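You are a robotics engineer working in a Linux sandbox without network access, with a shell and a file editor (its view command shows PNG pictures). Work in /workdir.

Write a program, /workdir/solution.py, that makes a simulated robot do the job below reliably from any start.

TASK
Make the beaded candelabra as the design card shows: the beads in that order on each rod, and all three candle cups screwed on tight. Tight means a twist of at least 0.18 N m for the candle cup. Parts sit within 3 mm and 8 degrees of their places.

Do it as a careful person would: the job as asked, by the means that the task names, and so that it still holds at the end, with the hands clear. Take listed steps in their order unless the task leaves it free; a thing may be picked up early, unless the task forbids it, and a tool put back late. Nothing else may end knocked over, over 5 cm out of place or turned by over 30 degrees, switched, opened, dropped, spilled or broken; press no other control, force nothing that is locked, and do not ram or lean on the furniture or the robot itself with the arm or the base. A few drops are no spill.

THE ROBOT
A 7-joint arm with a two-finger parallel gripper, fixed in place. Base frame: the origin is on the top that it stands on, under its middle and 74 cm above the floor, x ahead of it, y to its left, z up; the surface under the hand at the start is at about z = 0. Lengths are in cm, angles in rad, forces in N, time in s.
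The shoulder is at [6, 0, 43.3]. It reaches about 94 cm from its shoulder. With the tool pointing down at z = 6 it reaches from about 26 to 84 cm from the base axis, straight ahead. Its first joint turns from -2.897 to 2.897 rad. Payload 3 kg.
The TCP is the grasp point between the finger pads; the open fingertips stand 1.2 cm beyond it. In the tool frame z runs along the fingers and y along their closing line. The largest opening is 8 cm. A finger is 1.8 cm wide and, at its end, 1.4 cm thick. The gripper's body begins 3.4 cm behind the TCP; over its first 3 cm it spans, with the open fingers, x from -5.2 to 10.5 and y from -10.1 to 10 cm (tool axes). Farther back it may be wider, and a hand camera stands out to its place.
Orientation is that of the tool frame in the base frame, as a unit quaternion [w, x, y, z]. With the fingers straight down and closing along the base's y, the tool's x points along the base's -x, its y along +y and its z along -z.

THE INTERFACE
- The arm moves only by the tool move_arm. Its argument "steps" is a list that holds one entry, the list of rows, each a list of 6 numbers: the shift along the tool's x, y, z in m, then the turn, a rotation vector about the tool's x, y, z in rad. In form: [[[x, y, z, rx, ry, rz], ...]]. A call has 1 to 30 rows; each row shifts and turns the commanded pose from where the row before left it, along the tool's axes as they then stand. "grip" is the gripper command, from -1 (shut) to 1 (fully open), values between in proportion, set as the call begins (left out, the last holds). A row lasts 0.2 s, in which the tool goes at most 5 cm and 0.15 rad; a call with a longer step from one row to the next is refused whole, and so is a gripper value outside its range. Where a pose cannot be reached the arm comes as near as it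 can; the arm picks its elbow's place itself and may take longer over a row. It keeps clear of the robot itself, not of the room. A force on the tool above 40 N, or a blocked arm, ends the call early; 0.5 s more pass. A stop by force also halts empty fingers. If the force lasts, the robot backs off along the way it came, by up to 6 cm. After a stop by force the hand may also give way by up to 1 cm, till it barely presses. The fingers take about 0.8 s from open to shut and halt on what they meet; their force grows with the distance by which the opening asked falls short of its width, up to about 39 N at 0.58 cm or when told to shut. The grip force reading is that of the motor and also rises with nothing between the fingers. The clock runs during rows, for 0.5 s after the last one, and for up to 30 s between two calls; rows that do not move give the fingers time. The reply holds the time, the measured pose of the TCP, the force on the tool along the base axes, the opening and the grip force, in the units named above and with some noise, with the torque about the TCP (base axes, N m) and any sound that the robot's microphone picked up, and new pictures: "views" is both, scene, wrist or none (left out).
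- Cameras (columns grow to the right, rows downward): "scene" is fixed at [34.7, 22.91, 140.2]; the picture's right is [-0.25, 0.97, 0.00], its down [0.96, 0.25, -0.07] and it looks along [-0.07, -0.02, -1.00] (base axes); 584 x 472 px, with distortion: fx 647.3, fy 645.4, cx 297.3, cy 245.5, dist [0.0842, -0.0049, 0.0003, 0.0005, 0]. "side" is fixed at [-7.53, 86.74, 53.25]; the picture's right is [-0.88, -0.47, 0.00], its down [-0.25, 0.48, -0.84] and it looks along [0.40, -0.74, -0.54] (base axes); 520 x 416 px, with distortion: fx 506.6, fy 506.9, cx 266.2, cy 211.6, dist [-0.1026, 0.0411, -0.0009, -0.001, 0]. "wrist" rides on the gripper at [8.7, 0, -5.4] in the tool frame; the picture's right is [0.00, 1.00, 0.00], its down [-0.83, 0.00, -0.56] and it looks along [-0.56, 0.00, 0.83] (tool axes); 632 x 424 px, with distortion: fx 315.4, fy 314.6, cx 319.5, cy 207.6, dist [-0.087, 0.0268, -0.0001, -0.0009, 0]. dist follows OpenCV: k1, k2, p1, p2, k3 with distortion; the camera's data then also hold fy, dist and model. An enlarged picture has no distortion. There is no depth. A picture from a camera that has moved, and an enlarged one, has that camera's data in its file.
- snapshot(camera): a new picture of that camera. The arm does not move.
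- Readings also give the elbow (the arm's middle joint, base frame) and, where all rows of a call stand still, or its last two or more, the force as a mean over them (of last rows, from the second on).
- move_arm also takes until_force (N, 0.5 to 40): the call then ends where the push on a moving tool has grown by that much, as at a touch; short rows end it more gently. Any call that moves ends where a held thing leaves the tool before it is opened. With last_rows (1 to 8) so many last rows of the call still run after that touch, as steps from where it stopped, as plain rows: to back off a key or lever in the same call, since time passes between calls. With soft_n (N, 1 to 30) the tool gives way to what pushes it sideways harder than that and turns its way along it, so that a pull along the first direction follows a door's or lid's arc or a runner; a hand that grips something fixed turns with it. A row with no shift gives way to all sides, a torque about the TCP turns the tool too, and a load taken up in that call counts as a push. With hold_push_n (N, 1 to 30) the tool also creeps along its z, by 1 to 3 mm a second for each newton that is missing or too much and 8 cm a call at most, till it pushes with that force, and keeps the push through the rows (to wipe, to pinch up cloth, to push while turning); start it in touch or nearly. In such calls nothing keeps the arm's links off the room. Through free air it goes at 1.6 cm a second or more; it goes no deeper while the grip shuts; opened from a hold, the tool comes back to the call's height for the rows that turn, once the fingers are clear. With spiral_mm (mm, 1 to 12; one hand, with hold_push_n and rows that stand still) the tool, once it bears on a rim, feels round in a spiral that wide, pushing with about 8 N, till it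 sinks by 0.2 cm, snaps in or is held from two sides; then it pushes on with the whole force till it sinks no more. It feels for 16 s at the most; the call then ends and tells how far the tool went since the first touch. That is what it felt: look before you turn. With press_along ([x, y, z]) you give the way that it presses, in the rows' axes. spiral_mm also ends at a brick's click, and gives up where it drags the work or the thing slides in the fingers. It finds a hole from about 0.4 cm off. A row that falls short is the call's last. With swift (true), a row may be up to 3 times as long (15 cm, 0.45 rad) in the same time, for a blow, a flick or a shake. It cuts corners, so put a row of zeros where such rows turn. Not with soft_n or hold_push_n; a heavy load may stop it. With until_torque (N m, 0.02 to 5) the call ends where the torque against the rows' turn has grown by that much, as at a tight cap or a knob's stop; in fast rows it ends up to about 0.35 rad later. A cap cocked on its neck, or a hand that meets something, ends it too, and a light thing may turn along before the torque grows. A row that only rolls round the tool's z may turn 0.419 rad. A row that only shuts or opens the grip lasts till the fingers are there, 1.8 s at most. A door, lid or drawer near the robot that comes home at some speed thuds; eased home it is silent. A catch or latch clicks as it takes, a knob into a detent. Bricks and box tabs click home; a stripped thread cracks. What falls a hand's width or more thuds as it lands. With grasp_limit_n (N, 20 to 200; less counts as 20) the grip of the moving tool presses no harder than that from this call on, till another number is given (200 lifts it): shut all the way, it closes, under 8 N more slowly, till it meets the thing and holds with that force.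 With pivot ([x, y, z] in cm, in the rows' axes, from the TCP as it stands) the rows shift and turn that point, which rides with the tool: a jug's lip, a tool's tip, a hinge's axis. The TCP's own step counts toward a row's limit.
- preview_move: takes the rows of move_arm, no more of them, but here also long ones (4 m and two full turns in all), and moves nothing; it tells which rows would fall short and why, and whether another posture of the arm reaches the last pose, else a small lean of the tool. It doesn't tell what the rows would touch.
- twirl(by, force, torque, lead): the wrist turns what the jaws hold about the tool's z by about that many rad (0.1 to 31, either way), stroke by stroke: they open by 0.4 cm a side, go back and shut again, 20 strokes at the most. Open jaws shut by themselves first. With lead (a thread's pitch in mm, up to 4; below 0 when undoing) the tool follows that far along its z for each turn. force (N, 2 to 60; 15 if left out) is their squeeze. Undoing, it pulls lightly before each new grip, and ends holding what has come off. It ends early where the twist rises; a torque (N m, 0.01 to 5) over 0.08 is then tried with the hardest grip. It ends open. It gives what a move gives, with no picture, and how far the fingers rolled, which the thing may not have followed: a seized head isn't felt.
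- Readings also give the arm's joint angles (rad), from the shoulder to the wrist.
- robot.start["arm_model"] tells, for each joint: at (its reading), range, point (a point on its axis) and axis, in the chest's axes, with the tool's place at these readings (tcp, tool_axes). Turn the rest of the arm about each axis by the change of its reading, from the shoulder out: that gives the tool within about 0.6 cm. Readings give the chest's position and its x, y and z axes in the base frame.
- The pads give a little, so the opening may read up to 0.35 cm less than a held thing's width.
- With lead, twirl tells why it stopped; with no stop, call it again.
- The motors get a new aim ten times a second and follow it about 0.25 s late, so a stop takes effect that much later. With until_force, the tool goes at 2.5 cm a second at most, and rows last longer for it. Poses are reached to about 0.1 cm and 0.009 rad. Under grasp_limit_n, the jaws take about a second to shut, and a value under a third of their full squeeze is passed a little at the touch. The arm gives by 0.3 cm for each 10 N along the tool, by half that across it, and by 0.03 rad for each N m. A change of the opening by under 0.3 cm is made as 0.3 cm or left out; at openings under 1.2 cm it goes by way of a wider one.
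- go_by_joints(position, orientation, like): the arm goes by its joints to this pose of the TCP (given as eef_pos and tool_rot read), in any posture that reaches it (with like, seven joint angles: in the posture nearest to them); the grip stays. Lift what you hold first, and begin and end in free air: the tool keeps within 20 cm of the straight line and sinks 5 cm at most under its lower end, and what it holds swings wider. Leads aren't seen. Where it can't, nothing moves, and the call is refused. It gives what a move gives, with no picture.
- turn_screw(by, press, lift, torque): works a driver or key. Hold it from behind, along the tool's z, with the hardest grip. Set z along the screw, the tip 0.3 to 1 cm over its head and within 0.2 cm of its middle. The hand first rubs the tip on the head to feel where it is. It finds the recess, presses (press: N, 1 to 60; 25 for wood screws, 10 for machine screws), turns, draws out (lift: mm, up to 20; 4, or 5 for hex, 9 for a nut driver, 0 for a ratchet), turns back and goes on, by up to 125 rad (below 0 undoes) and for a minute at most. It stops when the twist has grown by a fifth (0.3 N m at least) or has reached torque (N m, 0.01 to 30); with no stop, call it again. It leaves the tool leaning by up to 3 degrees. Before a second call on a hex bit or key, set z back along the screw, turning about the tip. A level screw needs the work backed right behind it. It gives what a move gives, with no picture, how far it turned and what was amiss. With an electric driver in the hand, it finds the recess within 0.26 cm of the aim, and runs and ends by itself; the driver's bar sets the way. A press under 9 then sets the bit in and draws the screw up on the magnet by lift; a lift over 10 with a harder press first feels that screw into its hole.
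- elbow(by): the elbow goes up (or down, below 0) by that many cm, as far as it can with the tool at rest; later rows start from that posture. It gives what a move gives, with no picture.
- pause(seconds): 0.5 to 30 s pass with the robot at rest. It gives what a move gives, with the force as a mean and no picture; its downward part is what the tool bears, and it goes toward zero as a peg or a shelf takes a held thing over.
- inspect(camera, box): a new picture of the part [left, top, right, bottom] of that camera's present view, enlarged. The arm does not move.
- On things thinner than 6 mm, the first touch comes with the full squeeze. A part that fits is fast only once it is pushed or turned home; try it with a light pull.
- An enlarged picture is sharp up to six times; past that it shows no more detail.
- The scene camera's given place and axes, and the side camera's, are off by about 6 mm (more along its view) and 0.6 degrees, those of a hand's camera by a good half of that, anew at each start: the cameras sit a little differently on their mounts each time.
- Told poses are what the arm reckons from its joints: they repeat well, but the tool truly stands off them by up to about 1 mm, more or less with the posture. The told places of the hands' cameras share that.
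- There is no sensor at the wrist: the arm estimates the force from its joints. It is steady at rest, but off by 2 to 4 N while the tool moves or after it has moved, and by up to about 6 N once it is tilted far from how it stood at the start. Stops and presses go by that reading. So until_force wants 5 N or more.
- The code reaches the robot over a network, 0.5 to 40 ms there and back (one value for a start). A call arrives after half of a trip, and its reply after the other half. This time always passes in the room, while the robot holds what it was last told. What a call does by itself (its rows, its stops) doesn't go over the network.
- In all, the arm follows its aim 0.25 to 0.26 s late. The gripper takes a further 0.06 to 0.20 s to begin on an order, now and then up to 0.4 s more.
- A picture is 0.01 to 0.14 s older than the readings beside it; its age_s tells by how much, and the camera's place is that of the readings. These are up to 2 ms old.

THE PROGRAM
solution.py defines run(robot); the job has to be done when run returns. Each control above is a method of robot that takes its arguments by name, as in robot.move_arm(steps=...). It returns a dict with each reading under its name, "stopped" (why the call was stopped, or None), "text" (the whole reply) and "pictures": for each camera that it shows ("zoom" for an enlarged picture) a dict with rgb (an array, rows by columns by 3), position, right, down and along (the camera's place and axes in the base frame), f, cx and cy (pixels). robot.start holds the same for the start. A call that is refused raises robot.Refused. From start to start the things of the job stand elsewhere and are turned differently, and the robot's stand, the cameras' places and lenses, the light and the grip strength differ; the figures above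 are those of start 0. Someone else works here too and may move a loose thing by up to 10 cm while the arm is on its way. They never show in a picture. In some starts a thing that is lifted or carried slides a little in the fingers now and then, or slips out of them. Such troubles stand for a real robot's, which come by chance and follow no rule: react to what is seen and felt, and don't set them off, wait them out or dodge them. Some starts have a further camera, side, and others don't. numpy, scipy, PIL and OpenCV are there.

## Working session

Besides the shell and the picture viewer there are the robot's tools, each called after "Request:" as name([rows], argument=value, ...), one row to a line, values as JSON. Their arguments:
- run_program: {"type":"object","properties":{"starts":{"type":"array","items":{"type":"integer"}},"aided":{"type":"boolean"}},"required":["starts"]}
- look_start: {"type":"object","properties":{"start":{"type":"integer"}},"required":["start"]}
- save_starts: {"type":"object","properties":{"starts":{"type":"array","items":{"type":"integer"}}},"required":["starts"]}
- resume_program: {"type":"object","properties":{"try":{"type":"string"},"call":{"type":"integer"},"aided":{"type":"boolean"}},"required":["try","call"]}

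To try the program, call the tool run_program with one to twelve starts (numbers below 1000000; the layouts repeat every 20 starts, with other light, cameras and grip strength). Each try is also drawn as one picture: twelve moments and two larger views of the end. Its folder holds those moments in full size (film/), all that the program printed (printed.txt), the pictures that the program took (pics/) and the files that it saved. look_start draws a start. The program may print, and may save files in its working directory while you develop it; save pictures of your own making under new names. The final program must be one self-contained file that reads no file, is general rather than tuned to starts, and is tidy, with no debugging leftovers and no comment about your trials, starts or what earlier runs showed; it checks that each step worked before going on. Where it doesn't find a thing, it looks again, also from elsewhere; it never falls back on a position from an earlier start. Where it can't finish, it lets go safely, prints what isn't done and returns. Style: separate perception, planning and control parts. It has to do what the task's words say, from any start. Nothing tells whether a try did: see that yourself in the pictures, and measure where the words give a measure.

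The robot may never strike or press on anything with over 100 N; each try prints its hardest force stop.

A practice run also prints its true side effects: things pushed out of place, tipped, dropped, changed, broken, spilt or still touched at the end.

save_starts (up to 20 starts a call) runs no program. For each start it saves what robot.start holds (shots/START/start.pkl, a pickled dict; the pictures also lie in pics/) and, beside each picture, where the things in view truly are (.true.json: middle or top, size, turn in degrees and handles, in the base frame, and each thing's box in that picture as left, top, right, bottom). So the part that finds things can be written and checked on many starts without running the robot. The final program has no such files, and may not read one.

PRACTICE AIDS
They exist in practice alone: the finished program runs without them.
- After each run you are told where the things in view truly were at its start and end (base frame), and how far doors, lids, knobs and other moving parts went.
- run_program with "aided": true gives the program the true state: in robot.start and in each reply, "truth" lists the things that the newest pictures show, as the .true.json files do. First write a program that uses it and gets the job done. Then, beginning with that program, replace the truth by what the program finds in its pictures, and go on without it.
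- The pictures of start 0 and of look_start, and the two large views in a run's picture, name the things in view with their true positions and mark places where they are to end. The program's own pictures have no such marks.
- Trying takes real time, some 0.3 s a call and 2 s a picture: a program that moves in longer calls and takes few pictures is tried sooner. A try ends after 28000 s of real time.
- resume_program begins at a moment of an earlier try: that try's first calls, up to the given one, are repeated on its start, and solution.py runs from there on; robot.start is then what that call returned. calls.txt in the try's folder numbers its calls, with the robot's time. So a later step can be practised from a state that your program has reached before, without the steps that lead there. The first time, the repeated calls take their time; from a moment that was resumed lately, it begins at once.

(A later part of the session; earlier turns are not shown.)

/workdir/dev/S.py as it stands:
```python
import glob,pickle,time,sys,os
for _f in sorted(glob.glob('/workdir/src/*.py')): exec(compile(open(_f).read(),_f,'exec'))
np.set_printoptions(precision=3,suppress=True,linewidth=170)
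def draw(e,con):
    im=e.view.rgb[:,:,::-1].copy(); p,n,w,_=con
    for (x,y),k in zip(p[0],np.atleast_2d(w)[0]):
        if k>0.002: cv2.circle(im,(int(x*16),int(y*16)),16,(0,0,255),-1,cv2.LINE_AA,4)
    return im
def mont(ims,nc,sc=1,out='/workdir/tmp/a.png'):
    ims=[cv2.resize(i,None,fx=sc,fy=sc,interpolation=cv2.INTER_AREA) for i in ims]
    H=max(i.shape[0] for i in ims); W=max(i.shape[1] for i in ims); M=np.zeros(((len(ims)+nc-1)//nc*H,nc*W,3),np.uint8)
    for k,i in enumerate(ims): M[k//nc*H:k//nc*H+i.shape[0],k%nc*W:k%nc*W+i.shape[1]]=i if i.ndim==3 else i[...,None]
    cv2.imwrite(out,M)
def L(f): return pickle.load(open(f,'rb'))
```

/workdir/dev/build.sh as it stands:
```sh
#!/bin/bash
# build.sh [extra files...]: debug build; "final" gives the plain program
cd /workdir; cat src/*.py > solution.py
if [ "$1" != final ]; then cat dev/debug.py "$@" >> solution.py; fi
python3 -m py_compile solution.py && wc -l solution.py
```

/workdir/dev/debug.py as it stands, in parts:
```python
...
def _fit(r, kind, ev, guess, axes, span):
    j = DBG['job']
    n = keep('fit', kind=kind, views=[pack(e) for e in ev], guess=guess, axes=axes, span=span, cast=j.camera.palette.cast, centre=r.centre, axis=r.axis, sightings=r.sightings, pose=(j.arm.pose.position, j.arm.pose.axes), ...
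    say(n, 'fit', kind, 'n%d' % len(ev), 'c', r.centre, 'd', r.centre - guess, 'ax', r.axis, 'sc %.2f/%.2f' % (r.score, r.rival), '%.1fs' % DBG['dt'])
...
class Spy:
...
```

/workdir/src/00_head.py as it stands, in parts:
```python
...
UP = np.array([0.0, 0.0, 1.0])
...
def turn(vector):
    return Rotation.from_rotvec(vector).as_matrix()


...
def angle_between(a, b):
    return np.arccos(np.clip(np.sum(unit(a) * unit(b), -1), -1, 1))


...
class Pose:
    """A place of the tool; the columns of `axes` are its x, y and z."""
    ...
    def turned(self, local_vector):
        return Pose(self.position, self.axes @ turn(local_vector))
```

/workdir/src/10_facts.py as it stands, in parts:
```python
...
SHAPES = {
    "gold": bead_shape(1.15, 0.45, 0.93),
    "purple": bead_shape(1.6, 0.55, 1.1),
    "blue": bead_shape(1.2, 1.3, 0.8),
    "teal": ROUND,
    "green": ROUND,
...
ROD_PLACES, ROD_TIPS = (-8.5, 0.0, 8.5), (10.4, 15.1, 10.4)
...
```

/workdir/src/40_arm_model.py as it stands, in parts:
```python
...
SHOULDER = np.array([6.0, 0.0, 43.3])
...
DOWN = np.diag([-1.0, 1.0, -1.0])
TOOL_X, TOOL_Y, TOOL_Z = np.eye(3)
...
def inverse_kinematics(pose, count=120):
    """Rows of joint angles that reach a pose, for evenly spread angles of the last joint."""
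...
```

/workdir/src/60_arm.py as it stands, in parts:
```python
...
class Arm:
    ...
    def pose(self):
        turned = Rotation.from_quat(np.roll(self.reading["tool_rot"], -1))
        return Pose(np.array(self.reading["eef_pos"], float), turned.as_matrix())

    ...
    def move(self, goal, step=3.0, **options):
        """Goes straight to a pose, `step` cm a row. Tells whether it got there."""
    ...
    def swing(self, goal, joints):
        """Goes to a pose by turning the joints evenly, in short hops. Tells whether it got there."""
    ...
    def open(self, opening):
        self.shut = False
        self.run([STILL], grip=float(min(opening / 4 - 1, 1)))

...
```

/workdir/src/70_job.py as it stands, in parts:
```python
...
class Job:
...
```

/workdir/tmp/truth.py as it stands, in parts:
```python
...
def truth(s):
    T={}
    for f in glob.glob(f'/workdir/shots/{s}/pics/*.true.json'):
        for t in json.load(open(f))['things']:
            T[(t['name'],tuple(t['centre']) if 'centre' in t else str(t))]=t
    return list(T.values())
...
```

View /workdir/runs/012_start5/film.png

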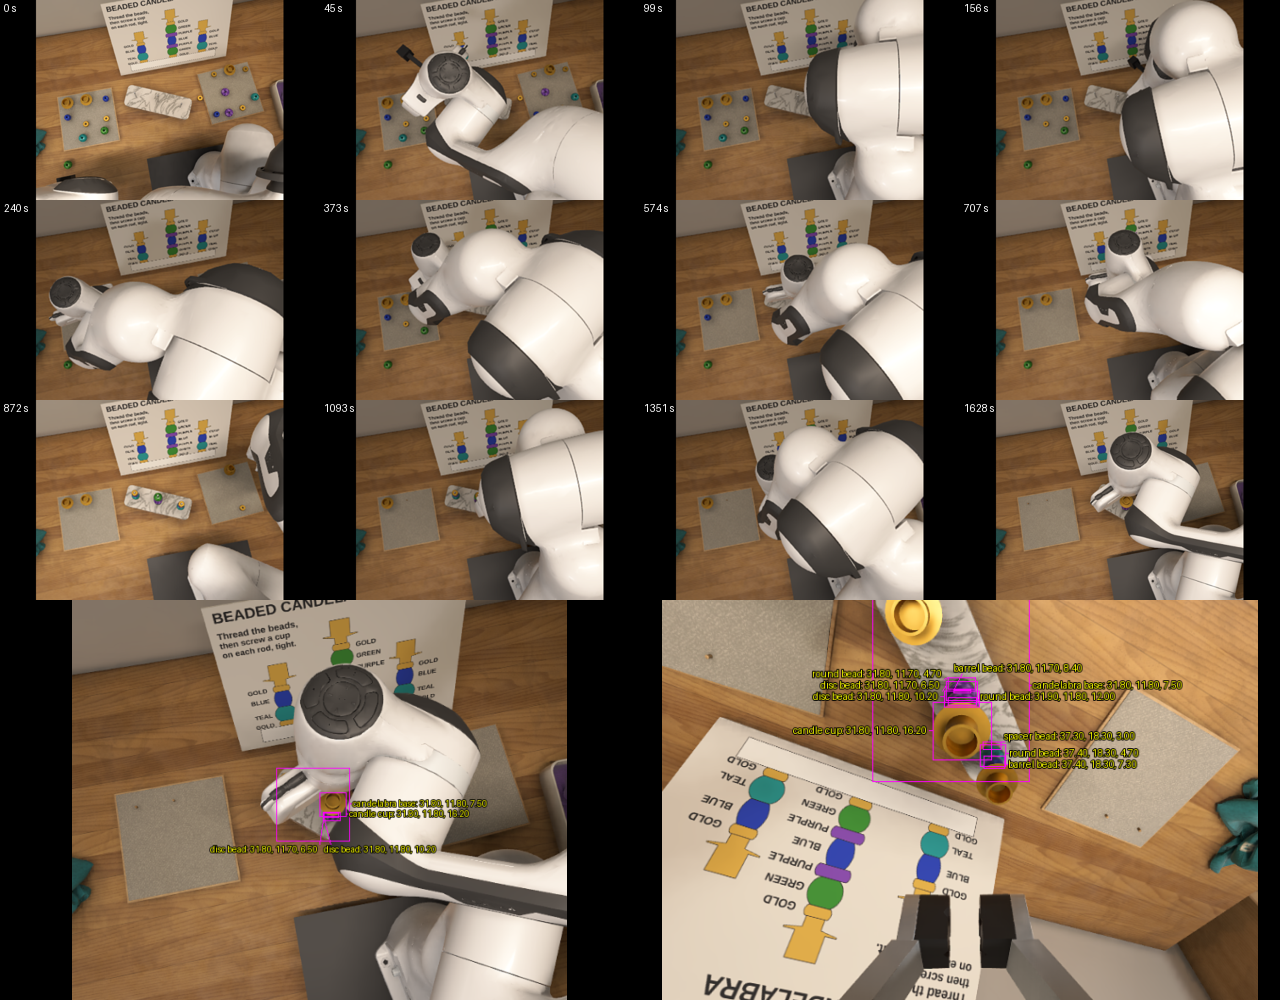

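```bash
cd /workdir && cat > dev/t9.py <<'E'
exec(open('/workdir/dev/S.py').read())
sys.path.insert(0,'/workdir/tmp'); from truth import truth
for s in range(20):
    B=[t for t in truth(s) if 'base' in t['name']]
    if not B: continue
    b=B[0]; c=np.array(b['centre'][:2]); y=np.radians(b['yaw']); out=[]
    for p,z in zip(ROD_PLACES,(12.4,17.1,12.4)):
        xy=c+p*np.array([np.cos(y),np.sin(y)])
        az=np.arctan2(xy[1],xy[0]-6)
        J=inverse_kinematics(Pose(np.append(xy,z),turn(UP*az)@DOWN),360)
        # least |q3|+|q5|
        k=np.argmin(np.abs(J[:,2])+np.abs(J[:,4])) if len(J) else None
        out.append('r%.1f %s'%(np.linalg.norm(xy-SHOULDER[:2]),J[k].round(1) if k is not None else None))
    print(s,*out,sep=' | ')
E
python3 dev/t9.py; grep -n "fetch green" -A6 runs/012_start9/printed.txt | head -40 | cut -c1-200; cat dev/t7.py
```

```text
0 | r33.4 [ 0.7  0.3 -0.   2.9 -0.  -0.   0. ] | r26.5 [-0.7 -0.2  1.5  3.   1.   0.2 -0.7] | r20.9 [-0.1  0.3  0.   2.9 -2.2  0.   1.8]
1 | r38.3 [ 0.6  0.3  0.   2.7 -0.   0.1  0. ] | r34.0 [ 0.4  0.1  0.   2.9 -0.   0.2  0. ] | r31.4 [ 0.2  0.3 -0.   2.9 -0.  -0.   0. ]
2 | r16.6 [-0.6  0.3  0.2  2.9 -2.4  0.1  2.1] | r25.1 [ 1.8  0.4 -1.5  3.   1.3  0.4 -0.9] | r33.5 [-0.2  0.3  0.   2.9 -0.   0.   0. ]
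3 | r31.9 [-0.2  0.3 -0.   2.9 -0.  -0.   0. ] | r32.0 [ 0.   0.   0.   3.  -0.   0.1  0. ] | r34.2 [ 0.3  0.3  0.   2.8 -0.   0.   0. ]
4 | r36.9 [ 0.6  0.3  0.   2.8 -0.   0.1  0. ] | r32.3 [ 0.4  0.   0.   2.9 -0.   0.2  0. ] | r29.5 [ 0.2  0.2 -0.   3.  -0.  -0.1  0. ]
5 | r38.7 [ 0.6  0.3  0.   2.7 -0.   0.1  0. ] | r31.8 [ 0.4  0.   0.   3.  -0.   0.1  0. ] | r25.8 [ 0.5  0.3 -0.4  3.  -0.7 -0.2  0.5]
6 | r37.2 [ 0.6  0.3  0.   2.8 -0.   0.1  0. ] | r33.5 [ 0.3  0.1  0.   2.9 -0.   0.2  0. ] | r31.8 [ 0.1  0.3 -0.   2.9 -0.  -0.   0. ]
7 | r40.3 [ 0.5  0.3  0.   2.7 -0.   0.1  0. ] | r32.1 [ 0.5  0.   0.   3.  -0.   0.1  0. ] | r24.2 [ 0.2  0.3  0.7  3.   1.  -0.2 -0.7]
8 | r42.1 [ 0.2  0.4  0.   2.6 -0.   0.2  0. ] | r34.8 [ 0.   0.1  0.   2.9 -0.   0.2  0. ] | r28.3 [-0.1  0.2 -0.   3.  -0.  -0.1  0. ]
9 | r37.6 [ 0.3  0.3  0.   2.7 -0.   0.1  0. ] | r31.0 [ 0.4  0.   0.   3.  -0.   0.1  0. ] | r25.4 [ 1.   0.3 -0.5  3.  -0.8 -0.2  0.6]
10 | r32.5 [-0.1  0.3 -0.   2.9 -0.  -0.   0. ] | r31.8 [ 0.1  0.   0.   3.  -0.   0.1  0. ] | r33.3 [ 0.4  0.3 -0.   2.9 -0.  -0.   0. ]
11 | r30.8 [ 0.2  0.2 -0.   2.9 -0.  -0.1  0. ] | r33.1 [ 0.4  0.1  0.   2.9 -0.   0.2  0. ] | r37.4 [ 0.6  0.3  0.   2.8 -0.   0.1  0. ]
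12 | r31.4 [ 0.5  0.3 -0.   2.9 -0.  -0.   0. ] | r29.2 [-0.3 -0.   1.2  3.   0.2  0.1 -0.1] | r29.4 [ 1.   0.2 -0.   3.  -0.  -0.1  0. ]
13 | r35.2 [ 0.7  0.3  0.   2.8 -0.   0.   0. ] | r30.6 [ 0.4  0.   0.1  3.  -0.   0.1  0. ] | r28.0 [ 0.2  0.2 -0.   3.  -0.  -0.1  0. ]
14 | r29.4 [ 0.9  0.2 -0.   3.  -0.  -0.1  0. ] | r29.2 [ 1.7 -0.  -1.1  3.  -0.2  0.1  0.1] | r31.4 [ 0.4  0.3 -0.   2.9 -0.  -0.   0. ]
15 | r22.8 [ 0.7  0.3  0.   2.9  2.  -0.  -1.6] | r24.2 [-0.5  0.6  1.4  2.9  1.8 -0.6 -1.6] | r28.2 [ 0.9  0.2 -0.   3.  -0.  -0.1  0. ]
16 | r33.5 [ 0.7  0.3 -0.   2.9 -0.  -0.   0. ] | r29.6 [ 0.6 -0.  -0.1  3.  -0.   0.1  0. ] | r27.9 [ 0.2  0.2 -0.   3.  -0.  -0.1  0. ]
18 | r28.3 [ 0.2  0.2 -0.   3.  -0.  -0.1  0. ] | r34.5 [ 0.   0.1  0.   2.9 -0.   0.2  0. ] | r41.6 [-0.1  0.4  0.   2.6 -0.   0.1  0. ]
19 | r32.8 [ 0.4  0.3 -0.   2.9 -0.  -0.   0. ] | r30.6 [ 0.1  0.   0.1  3.  -0.   0.1  0. ] | r30.8 [-0.2  0.2 -0.   2.9 -0.  -0.1  0. ]
147:[453 503s] ==== fetch green
148-[454 504s] plan_grasp [30.25 45.5   2.4 ] yaw -45 pitch 0 roll 0 cost 0.5 q [ 1.3  0.3 -0.2  2.3  0.2  0.5  1.7] 0.0s
149-[462 512s] d065 fit green n1 c [30.28 45.17  1.85] d [ 0.03 -0.33 -0.2 ] ax [0.01 0.03 1.  ] sc 1.89/1.58 0.6s
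150-[462 512s] plan_grasp [30.23 45.23  2.39] yaw -45 pitch 0 roll 0 cost 0.3 q [ 1.3  0.3 -0.2  2.3  0.2  0.5  1.7] 0.0s
151-[466 519s] d066 fit green n2 c [30.25 45.18  1.99] d [ 0.02 -0.04 -0.06] ax [-0.01  0.01  1.  ] sc 1.93/1.40 0.6s
152-[466 519s] plan_grasp [30.23 45.21  2.38] yaw -45 pitch 0 roll 0 cost 0.4 q [ 1.3  0.3 -0.2  2.3  0.2  0.5  1.7] 0.0s
153-[469 524s] creep True left [0.05 0.   0.07] of 0.00 F [-1.3, 0.3, 2.3] tilt 0.002
--
212:[620 686s] ==== fetch green
213-[621 687s] plan_grasp NONE 0.9s
214-[621 687s] plan_look [32.5 56.5 20.1] yaw 40 pitch 0 roll 0 cost 4.5 q [ 1.1  0.5  0.   1.9 -0.   0.7  0.4] 0.0s
215-[628 697s] d093 fit green n1 c [32.79 56.79  1.15] d [ 0.29  0.29 -0.1 ] ax [-0.01  0.    1.  ] sc 1.79/1.47 0.5s
216-[628 697s] plan_grasp NONE 0.9s
217-Setback: there is no way to grip the green part
218-[705 758s] base [33.22 14.49] 164.8 sc 0.74 mount [ 0.09 -0.05 -0.49  0.   -0.   -0.  ] gold(26,-26)0.96 cup(43,-16)0.95 cup(43,38)0.92 green(32,56)0.88 cup(43,45)0.88 10.9s
219:[705 758s] ==== fetch green
220-[706 770s] plan_grasp NONE 1.0s
221-[706 770s] plan_look NONE 0.0s
222-Setback: there is no way to grip the green part
223-[783 829s] base [33.23 14.5 ] 164.9 sc 0.74 mount [ 0.1  -0.03 -0.49  0.   -0.   -0.01] gold(26,-26)0.96 cup(43,-16)0.95 cup(43,38)0.92 green(32,56)0.88 cup(43,45)0.87 11.3s
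224:[783 829s] ==== fetch green
225-[784 840s] plan_grasp NONE 0.9s
226-[784 840s] plan_look [32.5 56.5 20.1] yaw 100 pitch -15 roll 0 cost 3.2 q [ 1.1  0.5  0.   2.1  0.4  0.4 -1. ] 0.0s
227-[793 854s] d096 fit green n1 c [32.72 56.89  1.04] d [ 0.22  0.39 -0.21] ax [0.03 0.01 1.  ] sc 1.84/1.55 0.5s
228-[793 854s] plan_grasp NONE 0.9s
229-Setback: there is no way to grip the green part
230-[870 914s] base [33.23 14.49] 164.9 sc 0.74 mount [ 0.08 -0.05 -0.48  0.   -0.   -0.01] gold(26,-26)0.96 cup(43,-16)0.95 cup(43,38)0.92 green(32,56)0.88 cup(43,45)0.88 10.5s
231:[870 914s] ==== fetch green
232-[871 925s] plan_grasp NONE 1.0s
233-[871 925s] plan_look [32.5 56.5 20.1] yaw -80 pitch 15 roll 0 cost 2.0 q [ 0.2  0.8  0.9  2.  -0.9  0.5 -3.3] 0.0s
234-[878 934s] d098 fit green n1 c [32.8  56.59  0.8 ] d [ 0.3   0.09 -0.45] ax [0.02 0.02 1.  ] sc 1.92/1.50 0.5s
235-[878 934s] plan_grasp NONE 0.9s
236-Setback: there is no way to grip the green part
237-[956 996s] base [33.23 14.5 ] 164.9 sc 0.74 mount [ 0.1  -0.03 -0.5   0.   -0.   -0.  ] gold(26,-26)0.96 cup(43,-16)0.95 cup(43,38)0.92 green(32,57)0.88 cup(43,45)0.88 7.6s
238:[956 996s] ==== fetch green
239-[957 1005s] plan_grasp NONE 0.9s
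240-[957 1005s] plan_look NONE 0.0s
241-Setback: there is no way to grip the green part
242-[1034 1064s] base [33.22 14.49] 164.9 sc 0.74 mount [ 0.08 -0.06 -0.48  0.   -0.   -0.01] gold(26,-26)0.96 cup(43,-16)0.95 cup(43,38)0.92 cup(43,45)0.88 green(32,56)0.88 10.9s
243:[1034 1064s] ==== fetch green
from S import *
exec(open('debug.py').read().split('class Spy')[0].replace("DBG['n'] += 1; name","return ''; name"))
class R: start=L('../shots/4/start.pkl')
j=Job(R); DBG['job']=j
P=[v for v in L('../runs/004_start4/survey.pkl') if v['cam']=='wrist']
w=j.interpret(P)
for p in w.parts: plan_grasp(w,p,j.arm.joints)
h=Hold('gold',np.array([0,0,.85]),-TOOL_Z)
for r in w.rods: pl=plan_threading(w,r,h,j.arm.joints); t=time.time(); a,b,q=plan_transit(w,j.arm.pose,j.arm.joints,pl.pose.moved(10*UP),pl.joints); print(a.position,b.position,q,time.time()-t)
plan_set_down(w,Hold('blue',np.array([0,0,.5]),turn(TOOL_Y*-1.1)@-TOOL_Z),np.array([30,0,0]),j.arm.joints)
plan_look(w,w.rods[0].tip,j.arm.joints)
print([len(inverse_kinematics(p)) for p in survey_poses()],len(BODY_POINTS),len(finger_points(3.)))
```

View /workdir/tmp/a.png

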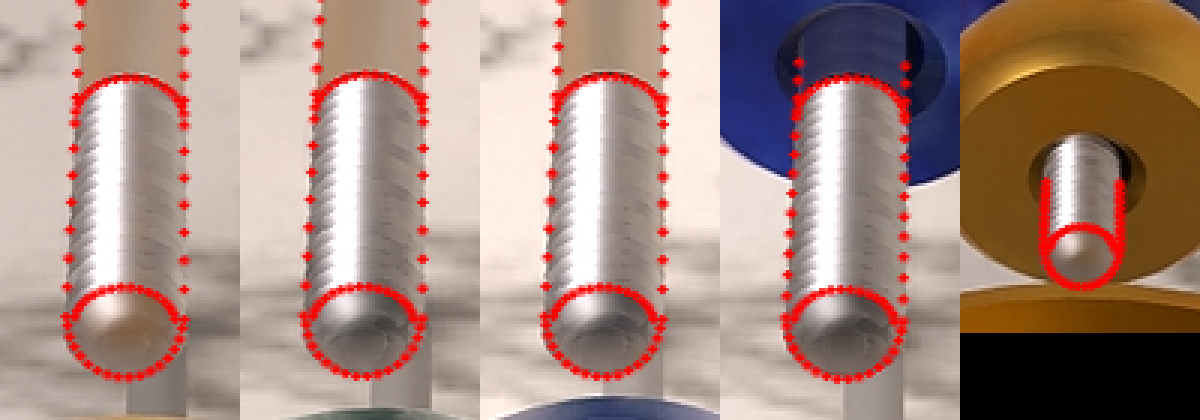

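```bash
cd /workdir/dev && sed -i 's/g=globals(); mc/g=sys.modules["S"].__dict__; mc/' worlds.py && time python3 worlds.py; python3 showw.py 9 18 5 2 6 16
```

```text
real	2m5.507s
user	3m42.732s
sys	0m6.019s
```

View /workdir/tmp/a.png

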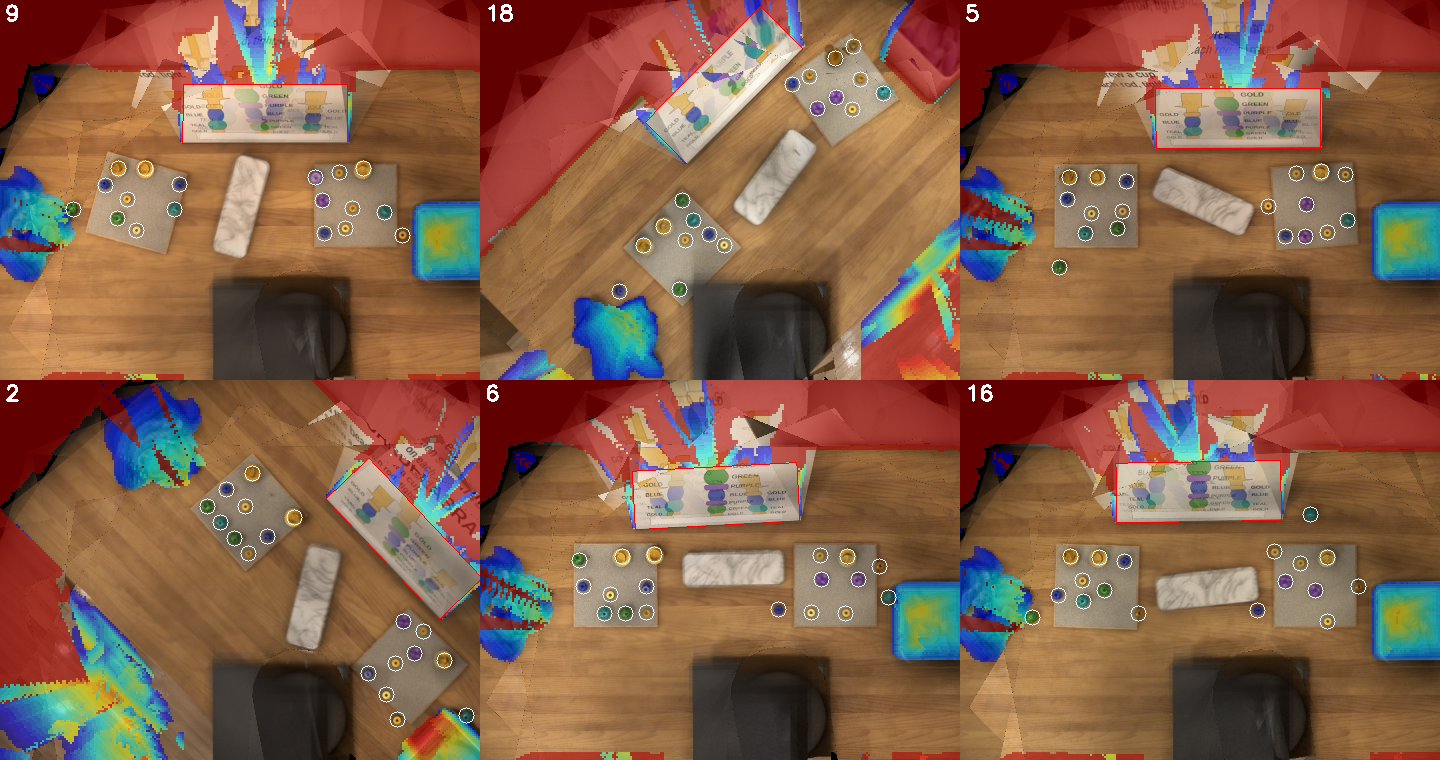

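```bash
cd /workdir && cat > tmp/x_roll.py <<'E'

def run(robot):
    job = Job(Spy(robot)); arm = job.arm
    az = np.radians(-35); H = turn(UP * az)
    def at(r, z, yaw): return Pose(np.array([6 + r * np.cos(az), r * np.sin(az), z]), H @ turn(UP * yaw) @ DOWN)
    def show(tag): print('  ', tag, 't%.1f' % arm.reading['clock'], arm.joints, 'err', arm.pose.position - goal.position)
    for r, z, yaw, q5 in ((34, 12.4, 0, 0), (28, 12.4, 0, 0), (25.8, 12.4, np.pi, 2.6), (21, 12.4, np.pi, 2.6), (16.6, 12.4, np.pi, 2.7), (24.2, 17.1, np.pi, 2.0), (26.5, 17.1, np.pi, 1.5), (29.2, 17.1, 0, 0.5), (31.8, 17.1, 0, 0)):
        goal = at(r, z, yaw); J = inverse_kinematics(goal, 360)
        J = J[J[:, 3] < 3.01]
        q = J[np.argmin(np.abs(J[:, 4] - q5) + 0.15 * np.abs(J[:, 2]) + 0.3 * (J[:, 1] < 0))]
        print('CASE', r, z, q)
        if not arm.swing(goal, q): print('no swing'); show('at'); continue
        show('at')
        arm.move(goal.turned(TOOL_Z * -0.5))
        for k in range(3):
            for sgn in (1, -1):
                rows = [[0, 0, 0, 0, 0, sgn * 0.2]] * 5
                t = robot.preview_move(steps=[rows])
                if 'fall short' in t: print('   PREVIEW', t[:250].replace('\n', ' '))
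                arm.run(rows); arm.aim = arm.aim.turned(TOOL_Z * sgn)
                if k != 1: show('%+d' % sgn)
        arm.aim = arm.pose
        q2 = arm.joints + [0, 0, 0, 0, 0, 0, 1.0]
        if q2[6] < 2.0:
            p = arm.pose.turned(TOOL_Z * 1.0)
            try:
                arm.reading = robot.go_by_joints(position=p.position.tolist(), like=q2.tolist(), orientation=np.roll(Rotation.from_matrix(p.axes).as_quat(), 1).tolist()); show('joints')
            except robot.Refused as e: print('refused', e)
        arm.aim = arm.pose
E
dev/build.sh tmp/x_roll.py
```

```text
1689 solution.py
```

Request:
run_program(starts=[5])

```text
start 5: the program ran to its end; ended at 153 s after 150 calls; force stops 0; side effects: none; picture: runs/013_start5/film.png
truly, at the start (base frame, cm): candelabra base middle [34.5, 14.1, 7.5], turned -114.0 degrees; spacer bead middle [31.5, 42.0, 1.3], turned -84.0 degrees; round bead middle [26.5, 43.6, 2.1], turned 130.0 degrees; barrel bead middle [35.0, 48.0, 2.1], turned -137.0 degrees; spacer bead middle [32.1, 34.3, 1.3], turned 76.0 degrees; spacer bead middle [26.7, -16.9, 1.3], turned 94.0 degrees; round bead middle [29.8, -22.2, 2.1], turned -118.0 degrees; barrel bead middle [25.9, -6.6, 2.1], turned 174.0 degrees; spacer bead middle [41.6, -9.3, 1.3], turned 169.0 degrees; spacer bead middle [41.3, -21.6, 1.3], turned 119.0 degrees; round bead middle [18.0, 50.3, 1.3], turned -139.0 degrees; disc bead middle [25.8, -11.5, 1.4], turned 22.0 degrees; barrel bead middle [39.5, 33.2, 2.1], turned -121.0 degrees; disc bead middle [33.8, -11.9, 1.4], turned -29.0 degrees; round bead middle [27.7, 35.5, 2.1], turned -79.0 degrees; spacer bead middle [33.4, -2.1, 0.5], turned 63.0 degrees
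truly, at the end (base frame, cm): candelabra base middle [34.5, 14.1, 7.5], turned -114.0 degrees; spacer bead middle [31.5, 42.0, 1.3], turned -84.0 degrees; round bead middle [26.5, 43.6, 2.1], turned 130.0 degrees; barrel bead middle [35.0, 48.0, 2.1], turned -137.0 degrees; spacer bead middle [32.1, 34.3, 1.3], turned 76.0 degrees; spacer bead middle [26.7, -16.9, 1.3], turned 94.0 degrees; round bead middle [29.8, -22.2, 2.1], turned -118.0 degrees; barrel bead middle [25.9, -6.6, 2.1], turned 174.0 degrees; spacer bead middle [41.6, -9.3, 1.3], turned 169.0 degrees; spacer bead middle [41.3, -21.6, 1.3], turned 119.0 degrees; round bead middle [18.0, 50.3, 1.3], turned -139.0 degrees; disc bead middle [25.8, -11.5, 1.4], turned 22.0 degrees; barrel bead middle [39.5, 33.2, 2.1], turned -121.0 degrees; disc bead middle [33.8, -11.9, 1.4], turned -29.0 degrees; round bead middle [27.7, 35.5, 2.1], turned -79.0 degrees; spacer bead middle [33.4, -2.1, 0.5], turned 63.0 degrees
[-0.    0.26 -0.21  2.95  2.38  0.08  0.66] err [ 0.01  0.03 -0.06]
   +1 t80.4 [-0.32  0.27 -0.04  2.89  2.67  0.02  1.23] err [ 0.   -0.01  0.04]
   -1 t81.9 [ 0.02  0.26 -0.23  2.96  2.37  0.09  0.68] err [-0.01 -0.03 -0.02]
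   joints t84.0 [ 0.01  0.25 -0.22  2.96  2.36  0.09  1.68] err [-0.02 -0.04 -0.03]
CASE 24.2 17.1 [-1.62  0.41  1.26  2.83  2.   -0.43  1.34]
   at t88.7 [-1.6   0.39  1.24  2.81  2.04 -0.41  1.29] err [-0.03 -0.04  0.01]
   +1 t91.8 [-1.34  0.27  0.95  2.75  2.35 -0.32  1.47] err [-0.02  0.02  0.01]
   -1 t93.3 [-1.58  0.38  1.23  2.82  2.04 -0.4   0.8 ] err [ 0.02 -0.02 -0.04]
   +1 t97.9 [-1.35  0.27  0.96  2.75  2.35 -0.32  1.47] err [-0.    0.    0.02]
   -1 t99.4 [-1.57  0.37  1.22  2.82  2.05 -0.4   0.8 ] err [-0.02  0.03 -0.05]
   joints t101.3 [-1.5   0.34  1.15  2.79  2.15 -0.37  1.68] err [-0.03  0.    0.01]
CASE 26.5 17.1 [-1.66  0.57  1.29  2.77  1.88 -0.57  1.39]
   at t102.6 [-1.58  0.47  1.2   2.74  2.01 -0.49  1.29] err [ 0.01  0.02 -0.02]
   +1 t105.7 [-1.29  0.32  0.89  2.67  2.37 -0.36  1.42] err [0.03 0.01 0.01]
   -1 t107.2 [-1.51  0.41  1.13  2.72  2.11 -0.43  0.68] err [ 0.03 -0.   -0.01]
   +1 t111.8 [-1.29  0.32  0.87  2.67  2.38 -0.35  1.4 ] err [ 0.02 -0.03 -0.01]
   -1 t113.3 [-1.52  0.41  1.15  2.73  2.08 -0.43  0.71] err [-0.03  0.01 -0.05]
   joints t115.3 [-1.49  0.39  1.11  2.73  2.12 -0.42  1.67] err [-0.04  0.01 -0.02]
CASE 29.2 17.1 [ 1.07  0.09 -1.49  3.01  0.63  0.15 -0.43]
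   at t122.4 [ 1.09  0.1  -1.5   3.    0.66  0.17 -0.45] err [-0.04 -0.    0.02]
   +1 t125.5 [ 1.05  0.17 -1.4   2.98  0.9   0.21 -0.12] err [-0.03  0.02 -0.01]
   -1 t127.0 [ 1.07  0.08 -1.5   3.01  0.58  0.15 -0.9 ] err [ 0.01  0.01 -0.04]
   +1 t131.6 [ 1.09  0.29 -1.38  2.94  1.13  0.31 -0.28] err [-0.03  0.02 -0.06]
   -1 t133.1 [ 1.04  0.13 -1.42  2.99  0.78  0.19 -1.04] err [ 0.04  0.02 -0.03]
   joints t135.2 [ 1.03  0.13 -1.4   2.99  0.79  0.19 -0.05] err [ 0.02 -0.01 -0.06]
CASE 31.8 17.1 [-0.64  0.03  0.02  2.96 -0.01  0.14  0.  ]
   at t140.0 [-0.57  0.04 -0.04  2.96  0.02  0.14 -0.01] err [ 0.03 -0.02 -0.02]
   +1 t143.1 [-0.5   0.04 -0.1   2.96  0.01  0.14  0.5 ] err [ 0.01 -0.01 -0.03]
   -1 t144.6 [-0.58  0.04 -0.03  2.96  0.03  0.15 -0.53] err [ 0.01 -0.02 -0.03]
   +1 t149.2 [-0.46  0.04 -0.14  2.96  0.02  0.14  0.48] err [ 0.02 -0.01 -0.02]
   -1 t150.7 [-0.54  0.04 -0.06  2.96  0.04  0.15 -0.54] err [ 0.03  0.01 -0.01]
   joints t152.7 [-0.45  0.04 -0.14  2.96  0.08  0.14  0.44] err [ 0.04  0.07 -0.07]
```

```bash
cd /workdir && head -42 runs/013_start5/printed.txt | cut -c1-260
```

```text
CASE 34 12.4 [-0.61  0.28  0.    2.85 -0.01  0.01  0.  ]
   at t5.2 [-0.62  0.28  0.01  2.85  0.01  0.01 -0.01] err [-0.01  0.   -0.03]
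   +1 t8.3 [-0.56  0.28  0.01  2.85  0.24  0.01  0.32] err [-0.02  0.05  0.02]
   -1 t9.8 [-0.67  0.28  0.01  2.85 -0.21  0.02 -0.35] err [-0.02 -0.01 -0.01]
   +1 t14.5 [-0.55  0.28  0.    2.85  0.26  0.01  0.31] err [-0.05 -0.01 -0.01]
   -1 t16.0 [-0.66  0.28  0.    2.85 -0.2   0.02 -0.36] err [-0.01  0.03 -0.04]
   joints t18.1 [-0.66  0.28 -0.    2.85 -0.2   0.02  0.65] err [-0.01  0.03 -0.05]
CASE 28 12.4 [-0.68  0.24  0.17  3.01  0.37 -0.11 -0.27]
   at t20.8 [-0.7   0.24  0.21  3.    0.42 -0.11 -0.31] err [ 0.01 -0.01  0.04]
   +1 t23.8 [-0.72  0.25  0.27  2.99  0.62 -0.11  0.04] err [0.   0.01 0.01]
   -1 t25.3 [-0.65  0.23  0.08  3.02  0.17 -0.1  -0.63] err [-0.01 -0.01 -0.03]
   +1 t29.9 [-0.69  0.24  0.24  2.99  0.56 -0.11  0.1 ] err [0.   0.   0.01]
   -1 t31.5 [-0.62  0.23  0.04  3.02  0.12 -0.11 -0.59] err [ 0.01  0.02 -0.04]
   joints t33.5 [-0.61  0.23  0.04  3.02  0.13 -0.11  0.4 ] err [ 0.02  0.02 -0.06]
CASE 25.8 12.4 [-0.7   0.38  0.25  2.62  2.6  -0.18  0.67]
   at t39.7 [-0.71  0.38  0.27  2.62  2.54 -0.18  0.74] err [0.03 0.03 0.01]
   +1 t42.7 [-0.67  0.38  0.18  2.6   2.74 -0.18  1.01] err [0.03 0.03 0.04]
   -1 t44.3 [-0.74  0.37  0.36  2.69  2.26 -0.17  0.58] err [ 0.01 -0.   -0.06]
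   +1 t49.0 [-0.69  0.38  0.22  2.61  2.66 -0.18  1.1 ] err [0.09 0.05 0.04]
   -1 t50.5 [-0.76  0.36  0.4   2.7   2.19 -0.17  0.67] err [0.04 0.04 0.01]
   joints t52.5 [-0.77  0.37  0.41  2.71  2.17 -0.18  1.69] err [ 0.07  0.03 -0.01]
CASE 21 12.4 [-0.53  0.31  0.12  2.77  2.6  -0.07  0.74]
   at t55.1 [-0.51  0.3   0.13  2.79  2.52 -0.07  0.84] err [-0.01  0.01  0.02]
   +1 t58.2 [-0.53  0.31  0.12  2.77  2.62 -0.08  1.22] err [ 0.03  0.03 -0.01]
   -1 t59.7 [-0.32  0.27  0.05  2.86  2.19 -0.01  0.79] err [-0.01  0.03  0.02]
   +1 t64.5 [-0.5   0.31  0.12  2.78  2.54 -0.06  1.33] err [-0.04  0.05 -0.02]
   -1 t66.0 [-0.29  0.27  0.03  2.87  2.19 -0.    0.8 ] err [-0.    0.02 -0.02]
   joints t68.1 [-0.3   0.27  0.03  2.86  2.19 -0.    1.79] err [-0.03  0.03 -0.02]
CASE 16.6 12.4 [-0.36  0.27 -0.02  2.89  2.7   0.01  0.67]
   at t71.0 [-0.31  0.27 -0.05  2.89  2.68  0.02  0.71] err [ 0.01  0.03 -0.04]
   +1 t74.1 [-0.34  0.27 -0.03  2.89  2.69  0.02  1.2 ] err [ 0.01  0.05 -0.01]
   -1 t75.7 [-0.    0.26 -0.21  2.95  2.38  0.08  0.66] err [ 0.01  0.03 -0.06]
   +1 t80.4 [-0.32  0.27 -0.04  2.89  2.67  0.02  1.23] err [ 0.   -0.01  0.04]
   -1 t81.9 [ 0.02  0.26 -0.23  2.96  2.37  0.09  0.68] err [-0.01 -0.03 -0.02]
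   joints t84.0 [ 0.01  0.25 -0.22  2.96  2.36  0.09  1.68] err [-0.02 -0.04 -0.03]
CASE 24.2 17.1 [-1.62  0.41  1.26  2.83  2.   -0.43  1.34]
   at t88.7 [-1.6   0.39  1.24  2.81  2.04 -0.41  1.29] err [-0.03 -0.04  0.01]
   +1 t91.8 [-1.34  0.27  0.95  2.75  2.35 -0.32  1.47] err [-0.02  0.02  0.01]
   -1 t93.3 [-1.58  0.38  1.23  2.82  2.04 -0.4   0.8 ] err [ 0.02 -0.02 -0.04]
   +1 t97.9 [-1.35  0.27  0.96  2.75  2.35 -0.32  1.47] err [-0.    0.    0.02]
   -1 t99.4 [-1.57  0.37  1.22  2.82  2.05 -0.4   0.8 ] err [-0.02  0.03 -0.05]
   joints t101.3 [-1.5   0.34  1.15  2.79  2.15 -0.37  1.68] err [-0.03  0.    0.01]
```

```bash
cd /workdir/dev && cat > t10.py <<'E'
from S import *
from collections import defaultdict
R=defaultdict(list)
for run in sys.argv[1:]:
  for f in sorted(glob.glob(f'../runs/{run}/d*_fit.pkl')):
    d=L(f); k=d['kind']
    if d['held'] or d['axis'][2]<0.99: continue
    o,p=d['sightings'][-1]
    if len(d['axes'])==1: z=d['guess'][2]; tag='stack'
    else:
        z=min((SHAPES[k].below+fl for fl in (0,.8)),key=lambda h:abs(h-d['guess'][2])); tag='near' if o[2]-z<16 else 'far'
    R[k,tag].append(((o[2]-p[2])/(o[2]-z),np.degrees(angle_between(d['axis'],UP)),d['score'],run))
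for k in sorted(R):
    a=np.array([r[:3] for r in R[k]]); print(k,len(a),'ratio %.4f sd %.4f'%(np.median(a[:,0]),a[:,0].std()),'tilt %.1f max %.1f'%(np.median(a[:,1]),a[:,1].max()),'score min %.2f med %.2f'%(a[:,2].min(),np.median(a[:,2])),[round(float(np.median([r[0] for r in R[k] if r[3]==u] or [0])),3) for u in sys.argv[1:]])
E
python3 t10.py 012_start5 012_start9 012_start18; cd ..; for s in 5 9 18; do grep -E "creep|hold " runs/012_start$s/printed.txt | awk '/creep/ && !/of 0.00/' | cut -c1-110 | head -16; done
```

```text
('blue', 'far') 11 ratio 1.0066 sd 0.0039 tilt 0.5 max 2.1 score min 1.69 med 1.90 [1.015, 1.007, 1.006]
('blue', 'near') 10 ratio 1.0106 sd 0.0060 tilt 0.7 max 1.5 score min 1.91 med 1.98 [1.022, 1.008, 1.011]
('blue', 'stack') 9 ratio 1.0113 sd 0.0043 tilt 0.8 max 1.1 score min 1.26 med 1.37 [1.015, 1.007, 1.009]
('cup', 'far') 6 ratio 1.0053 sd 0.0010 tilt 0.6 max 0.8 score min 2.96 med 3.07 [1.005, 0.0, 0.0]
('cup', 'near') 6 ratio 1.0110 sd 0.0019 tilt 0.8 max 0.8 score min 3.02 med 3.04 [1.011, 0.0, 0.0]
('gold', 'far') 18 ratio 1.0103 sd 0.0059 tilt 3.0 max 4.5 score min 1.95 med 2.21 [1.014, 1.006, 1.01]
('gold', 'near') 18 ratio 1.0101 sd 0.0082 tilt 1.9 max 2.8 score min 2.08 med 2.25 [1.017, 0.995, 1.01]
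('gold', 'stack') 16 ratio 1.0112 sd 0.0060 tilt 2.8 max 5.4 score min 1.64 med 1.99 [1.012, 1.01, 1.012]
('green', 'far') 17 ratio 1.0097 sd 0.0043 tilt 1.6 max 2.6 score min 1.66 med 1.80 [1.014, 1.011, 1.009]
('green', 'near') 4 ratio 1.0190 sd 0.0058 tilt 1.3 max 2.3 score min 1.77 med 1.85 [1.022, 1.009, 1.019]
('green', 'stack') 4 ratio 1.0223 sd 0.0088 tilt 2.2 max 3.7 score min 1.08 med 1.43 [1.033, 1.018, 1.02]
('purple', 'far') 6 ratio 1.0128 sd 0.0048 tilt 2.6 max 3.6 score min 1.75 med 1.83 [1.015, 1.007, 1.016]
('purple', 'near') 6 ratio 1.0060 sd 0.0090 tilt 3.7 max 4.1 score min 1.76 med 1.83 [1.016, 0.995, 1.006]
('purple', 'stack') 6 ratio 1.0148 sd 0.0061 tilt 2.5 max 3.4 score min 1.49 med 1.57 [1.021, 1.011, 1.016]
('teal', 'far') 6 ratio 1.0128 sd 0.0057 tilt 1.3 max 2.8 score min 1.74 med 1.82 [1.014, 1.007, 1.019]
('teal', 'near') 6 ratio 1.0165 sd 0.0108 tilt 1.6 max 2.1 score min 1.81 med 1.85 [1.025, 1.001, 1.016]
('teal', 'stack') 6 ratio 1.0195 sd 0.0047 tilt 1.0 max 1.5 score min 1.22 med 1.47 [1.023, 1.015, 1.018]
[116 117s] creep True left [-0.01 -0.06 -2.57] of -2.60 F [-0.2, 0.9, 1.0] tilt 0.001
[161 170s] creep True left [-0.11 -0.07 -2.56] of -2.60 F [-2.1, 0.9, 0.7] tilt 0.003
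[209 225s] creep False left [-0.    0.06 -0.91] of -2.60 F [-1.3, -0.2, 2.0] tilt 0.004
[255 279s] creep True left [-0.02  0.08 -1.69] of -1.65 F [-1.7, 0.9, 1.2] tilt 0.004
[297 329s] creep True left [-0.04  0.03 -2.68] of -2.60 F [-0.4, 0.5, 0.5] tilt 0.002
[342 383s] creep True left [-0.05 -0.04 -2.56] of -2.60 F [-2.1, 0.4, 0.4] tilt 0.005
[390 440s] creep True left [ 0.03  0.02 -2.6 ] of -2.60 F [-0.8, 0.9, 1.5] tilt 0.005
[429 484s] creep True left [ 0.07  0.04 -1.57] of -1.65 F [2.1, -2.9, 2.8] tilt 0.004
[470 529s] creep True left [ 0.01  0.02 -2.61] of -2.60 F [-1.4, 0.7, 0.5] tilt 0.005
[511 572s] creep True left [ 0.03  0.03 -2.51] of -2.60 F [1.6, 0.5, 2.3] tilt 0.002
[552 617s] creep True left [ 0.05  0.01 -2.57] of -2.60 F [-1.4, -1.4, -0.5] tilt 0.002
[595 664s] creep True left [ 0.1   0.   -2.64] of -2.60 F [0.8, -1.0, 0.5] tilt 0.002
[640 715s] creep False left [ 0.01  0.01 -1.65] of -2.60 F [-0.1, -1.4, 2.3] tilt 0.006
[680 758s] creep False left [ 0.    0.06 -2.09] of -2.60 F [-0.1, -1.4, 1.6] tilt 0.003
[893 970s] creep False left [ 0.04  0.01 -0.38] of -1.65 F [0.0, -0.2, 1.2] tilt 0.002
[916 988s] creep True left [ 0.03  0.03 -1.66] of -1.65 F [1.0, 0.6, 0.8] tilt 0.005
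[114 114s] creep True left [-0.03  0.05 -2.68] of -2.60 F [-0.7, 0.6, 2.8] tilt 0.003
[153 158s] creep True left [ 0.04 -0.   -2.55] of -2.60 F [-1.1, 0.0, 1.4] tilt 0.005
[194 204s] creep True left [ 0.02 -0.02 -2.52] of -2.60 F [0.6, -0.2, 1.3] tilt 0.003
[234 249s] creep True left [ 0.    0.02 -1.64] of -1.65 F [-1.7, 1.4, 2.0] tilt 0.004
[277 300s] creep True left [ 0.07  0.01 -2.55] of -2.60 F [-0.9, 0.0, 1.4] tilt 0.006
[322 356s] creep True left [ 0.05 -0.   -2.57] of -2.60 F [-2.0, 0.8, 1.1] tilt 0.003
[364 405s] creep False left [-0.02 -0.07 -2.47] of -2.60 F [-0.2, -0.3, 1.3] tilt 0.004
[405 452s] creep True left [ 0.02  0.02 -1.68] of -1.65 F [0.9, -0.2, 4.0] tilt 0.008
[448 499s] creep True left [-0.03 -0.06 -2.54] of -2.60 F [0.3, -0.5, 3.2] tilt 0.003
[490 546s] creep True left [-0.01 -0.07 -2.72] of -2.60 F [-1.8, 0.2, 2.4] tilt 0.005
[531 591s] creep True left [-0.04 -0.01 -2.59] of -2.60 F [-0.2, 0.6, 4.3] tilt 0.005
[575 640s] creep True left [ 0.03  0.01 -2.56] of -2.60 F [0.2, -0.7, 3.2] tilt 0.004
[615 682s] creep True left [ 0.04 -0.01 -2.61] of -2.60 F [-0.3, -1.0, 2.2] tilt 0.005
[217 206s] creep False left [ 0.    0.   -0.23] of -2.60 F [0.0, 0.2, 2.3] tilt 0.005
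[235 227s] creep True left [-0.02  0.02 -2.52] of -2.60 F [1.4, -0.7, 3.1] tilt 0.005
[275 274s] creep True left [ 0.05  0.04 -2.65] of -2.60 F [3.6, 0.4, 2.4] tilt 0.003
[408 413s] creep True left [ 0.03  0.03 -2.56] of -2.60 F [-0.2, 1.3, 1.6] tilt 0.006
[449 458s] creep True left [ 0.02 -0.04 -1.62] of -1.65 F [-0.1, 1.0, -0.1] tilt 0.005
[489 504s] creep True left [-0.01 -0.02 -2.71] of -2.60 F [2.0, 1.3, 2.6] tilt 0.004
[532 558s] creep True left [-0.01 -0.08 -2.67] of -2.60 F [-0.2, 1.4, 1.7] tilt 0.003
[577 613s] creep True left [-0.01 -0.05 -2.59] of -2.60 F [-1.2, -0.5, 1.1] tilt 0.003
[624 669s] creep True left [-0.    0.02 -1.6 ] of -1.65 F [-0.3, 0.7, 1.7] tilt 0.002
[667 722s] creep True left [-0.01  0.06 -2.5 ] of -2.60 F [-0.2, -2.6, 3.0] tilt 0.007
[710 770s] creep True left [ 0.04  0.   -2.74] of -2.60 F [0.1, 1.0, 1.8] tilt 0.004
[753 817s] creep True left [ 0.07  0.   -2.62] of -2.60 F [-1.0, 2.1, 0.6] tilt 0.003
[1083 1145s] creep True left [ 0.06  0.04 -2.54] of -2.60 F [-0.2, 1.1, 0.5] tilt 0.006
[1125 1192s] creep True left [-0.02  0.02 -2.51] of -2.60 F [-1.1, 1.4, 2.4] tilt 0.005
```

```bash
cd /workdir && awk '{print}' runs/012_start5/calls.txt | sed -n '1,3p;880,935p' | cut -c1-110 | awk 'NR<4 || /98[0-9]\.|99[0-3]\./'; grep -E "98[89]s|99[01]s" runs/012_start5/printed.txt | cut -c1-150
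```

```text
1 0.7 s move_arm
2 1.5 s move_arm
3 3.3 s go_by_joints
901 980.0 s move_arm
902 980.0 s inspect
903 980.8 s move_arm
904 980.9 s inspect
905 982.2 s move_arm
906 983.4 s move_arm
907 984.9 s move_arm
908 987.6 s move_arm
909 988.5 s move_arm
910 989.4 s move_arm
911 990.3 s move_arm
912 991.0 s move_arm
913 991.1 s inspect
914 992.0 s move_arm
915 992.7 s move_arm
[916 988s] creep True left [ 0.03  0.03 -1.66] of -1.65 F [1.0, 0.6, 0.8] tilt 0.005
[921 991s] d118 fit gold n1 c [34.5  14.04 13.64] d [-0.06 -0.01 -0.11] ax [-0.02 -0.01  1.  ] sc 2.05/0.00 0.1s
[921 991s] ==== fetch cup
```

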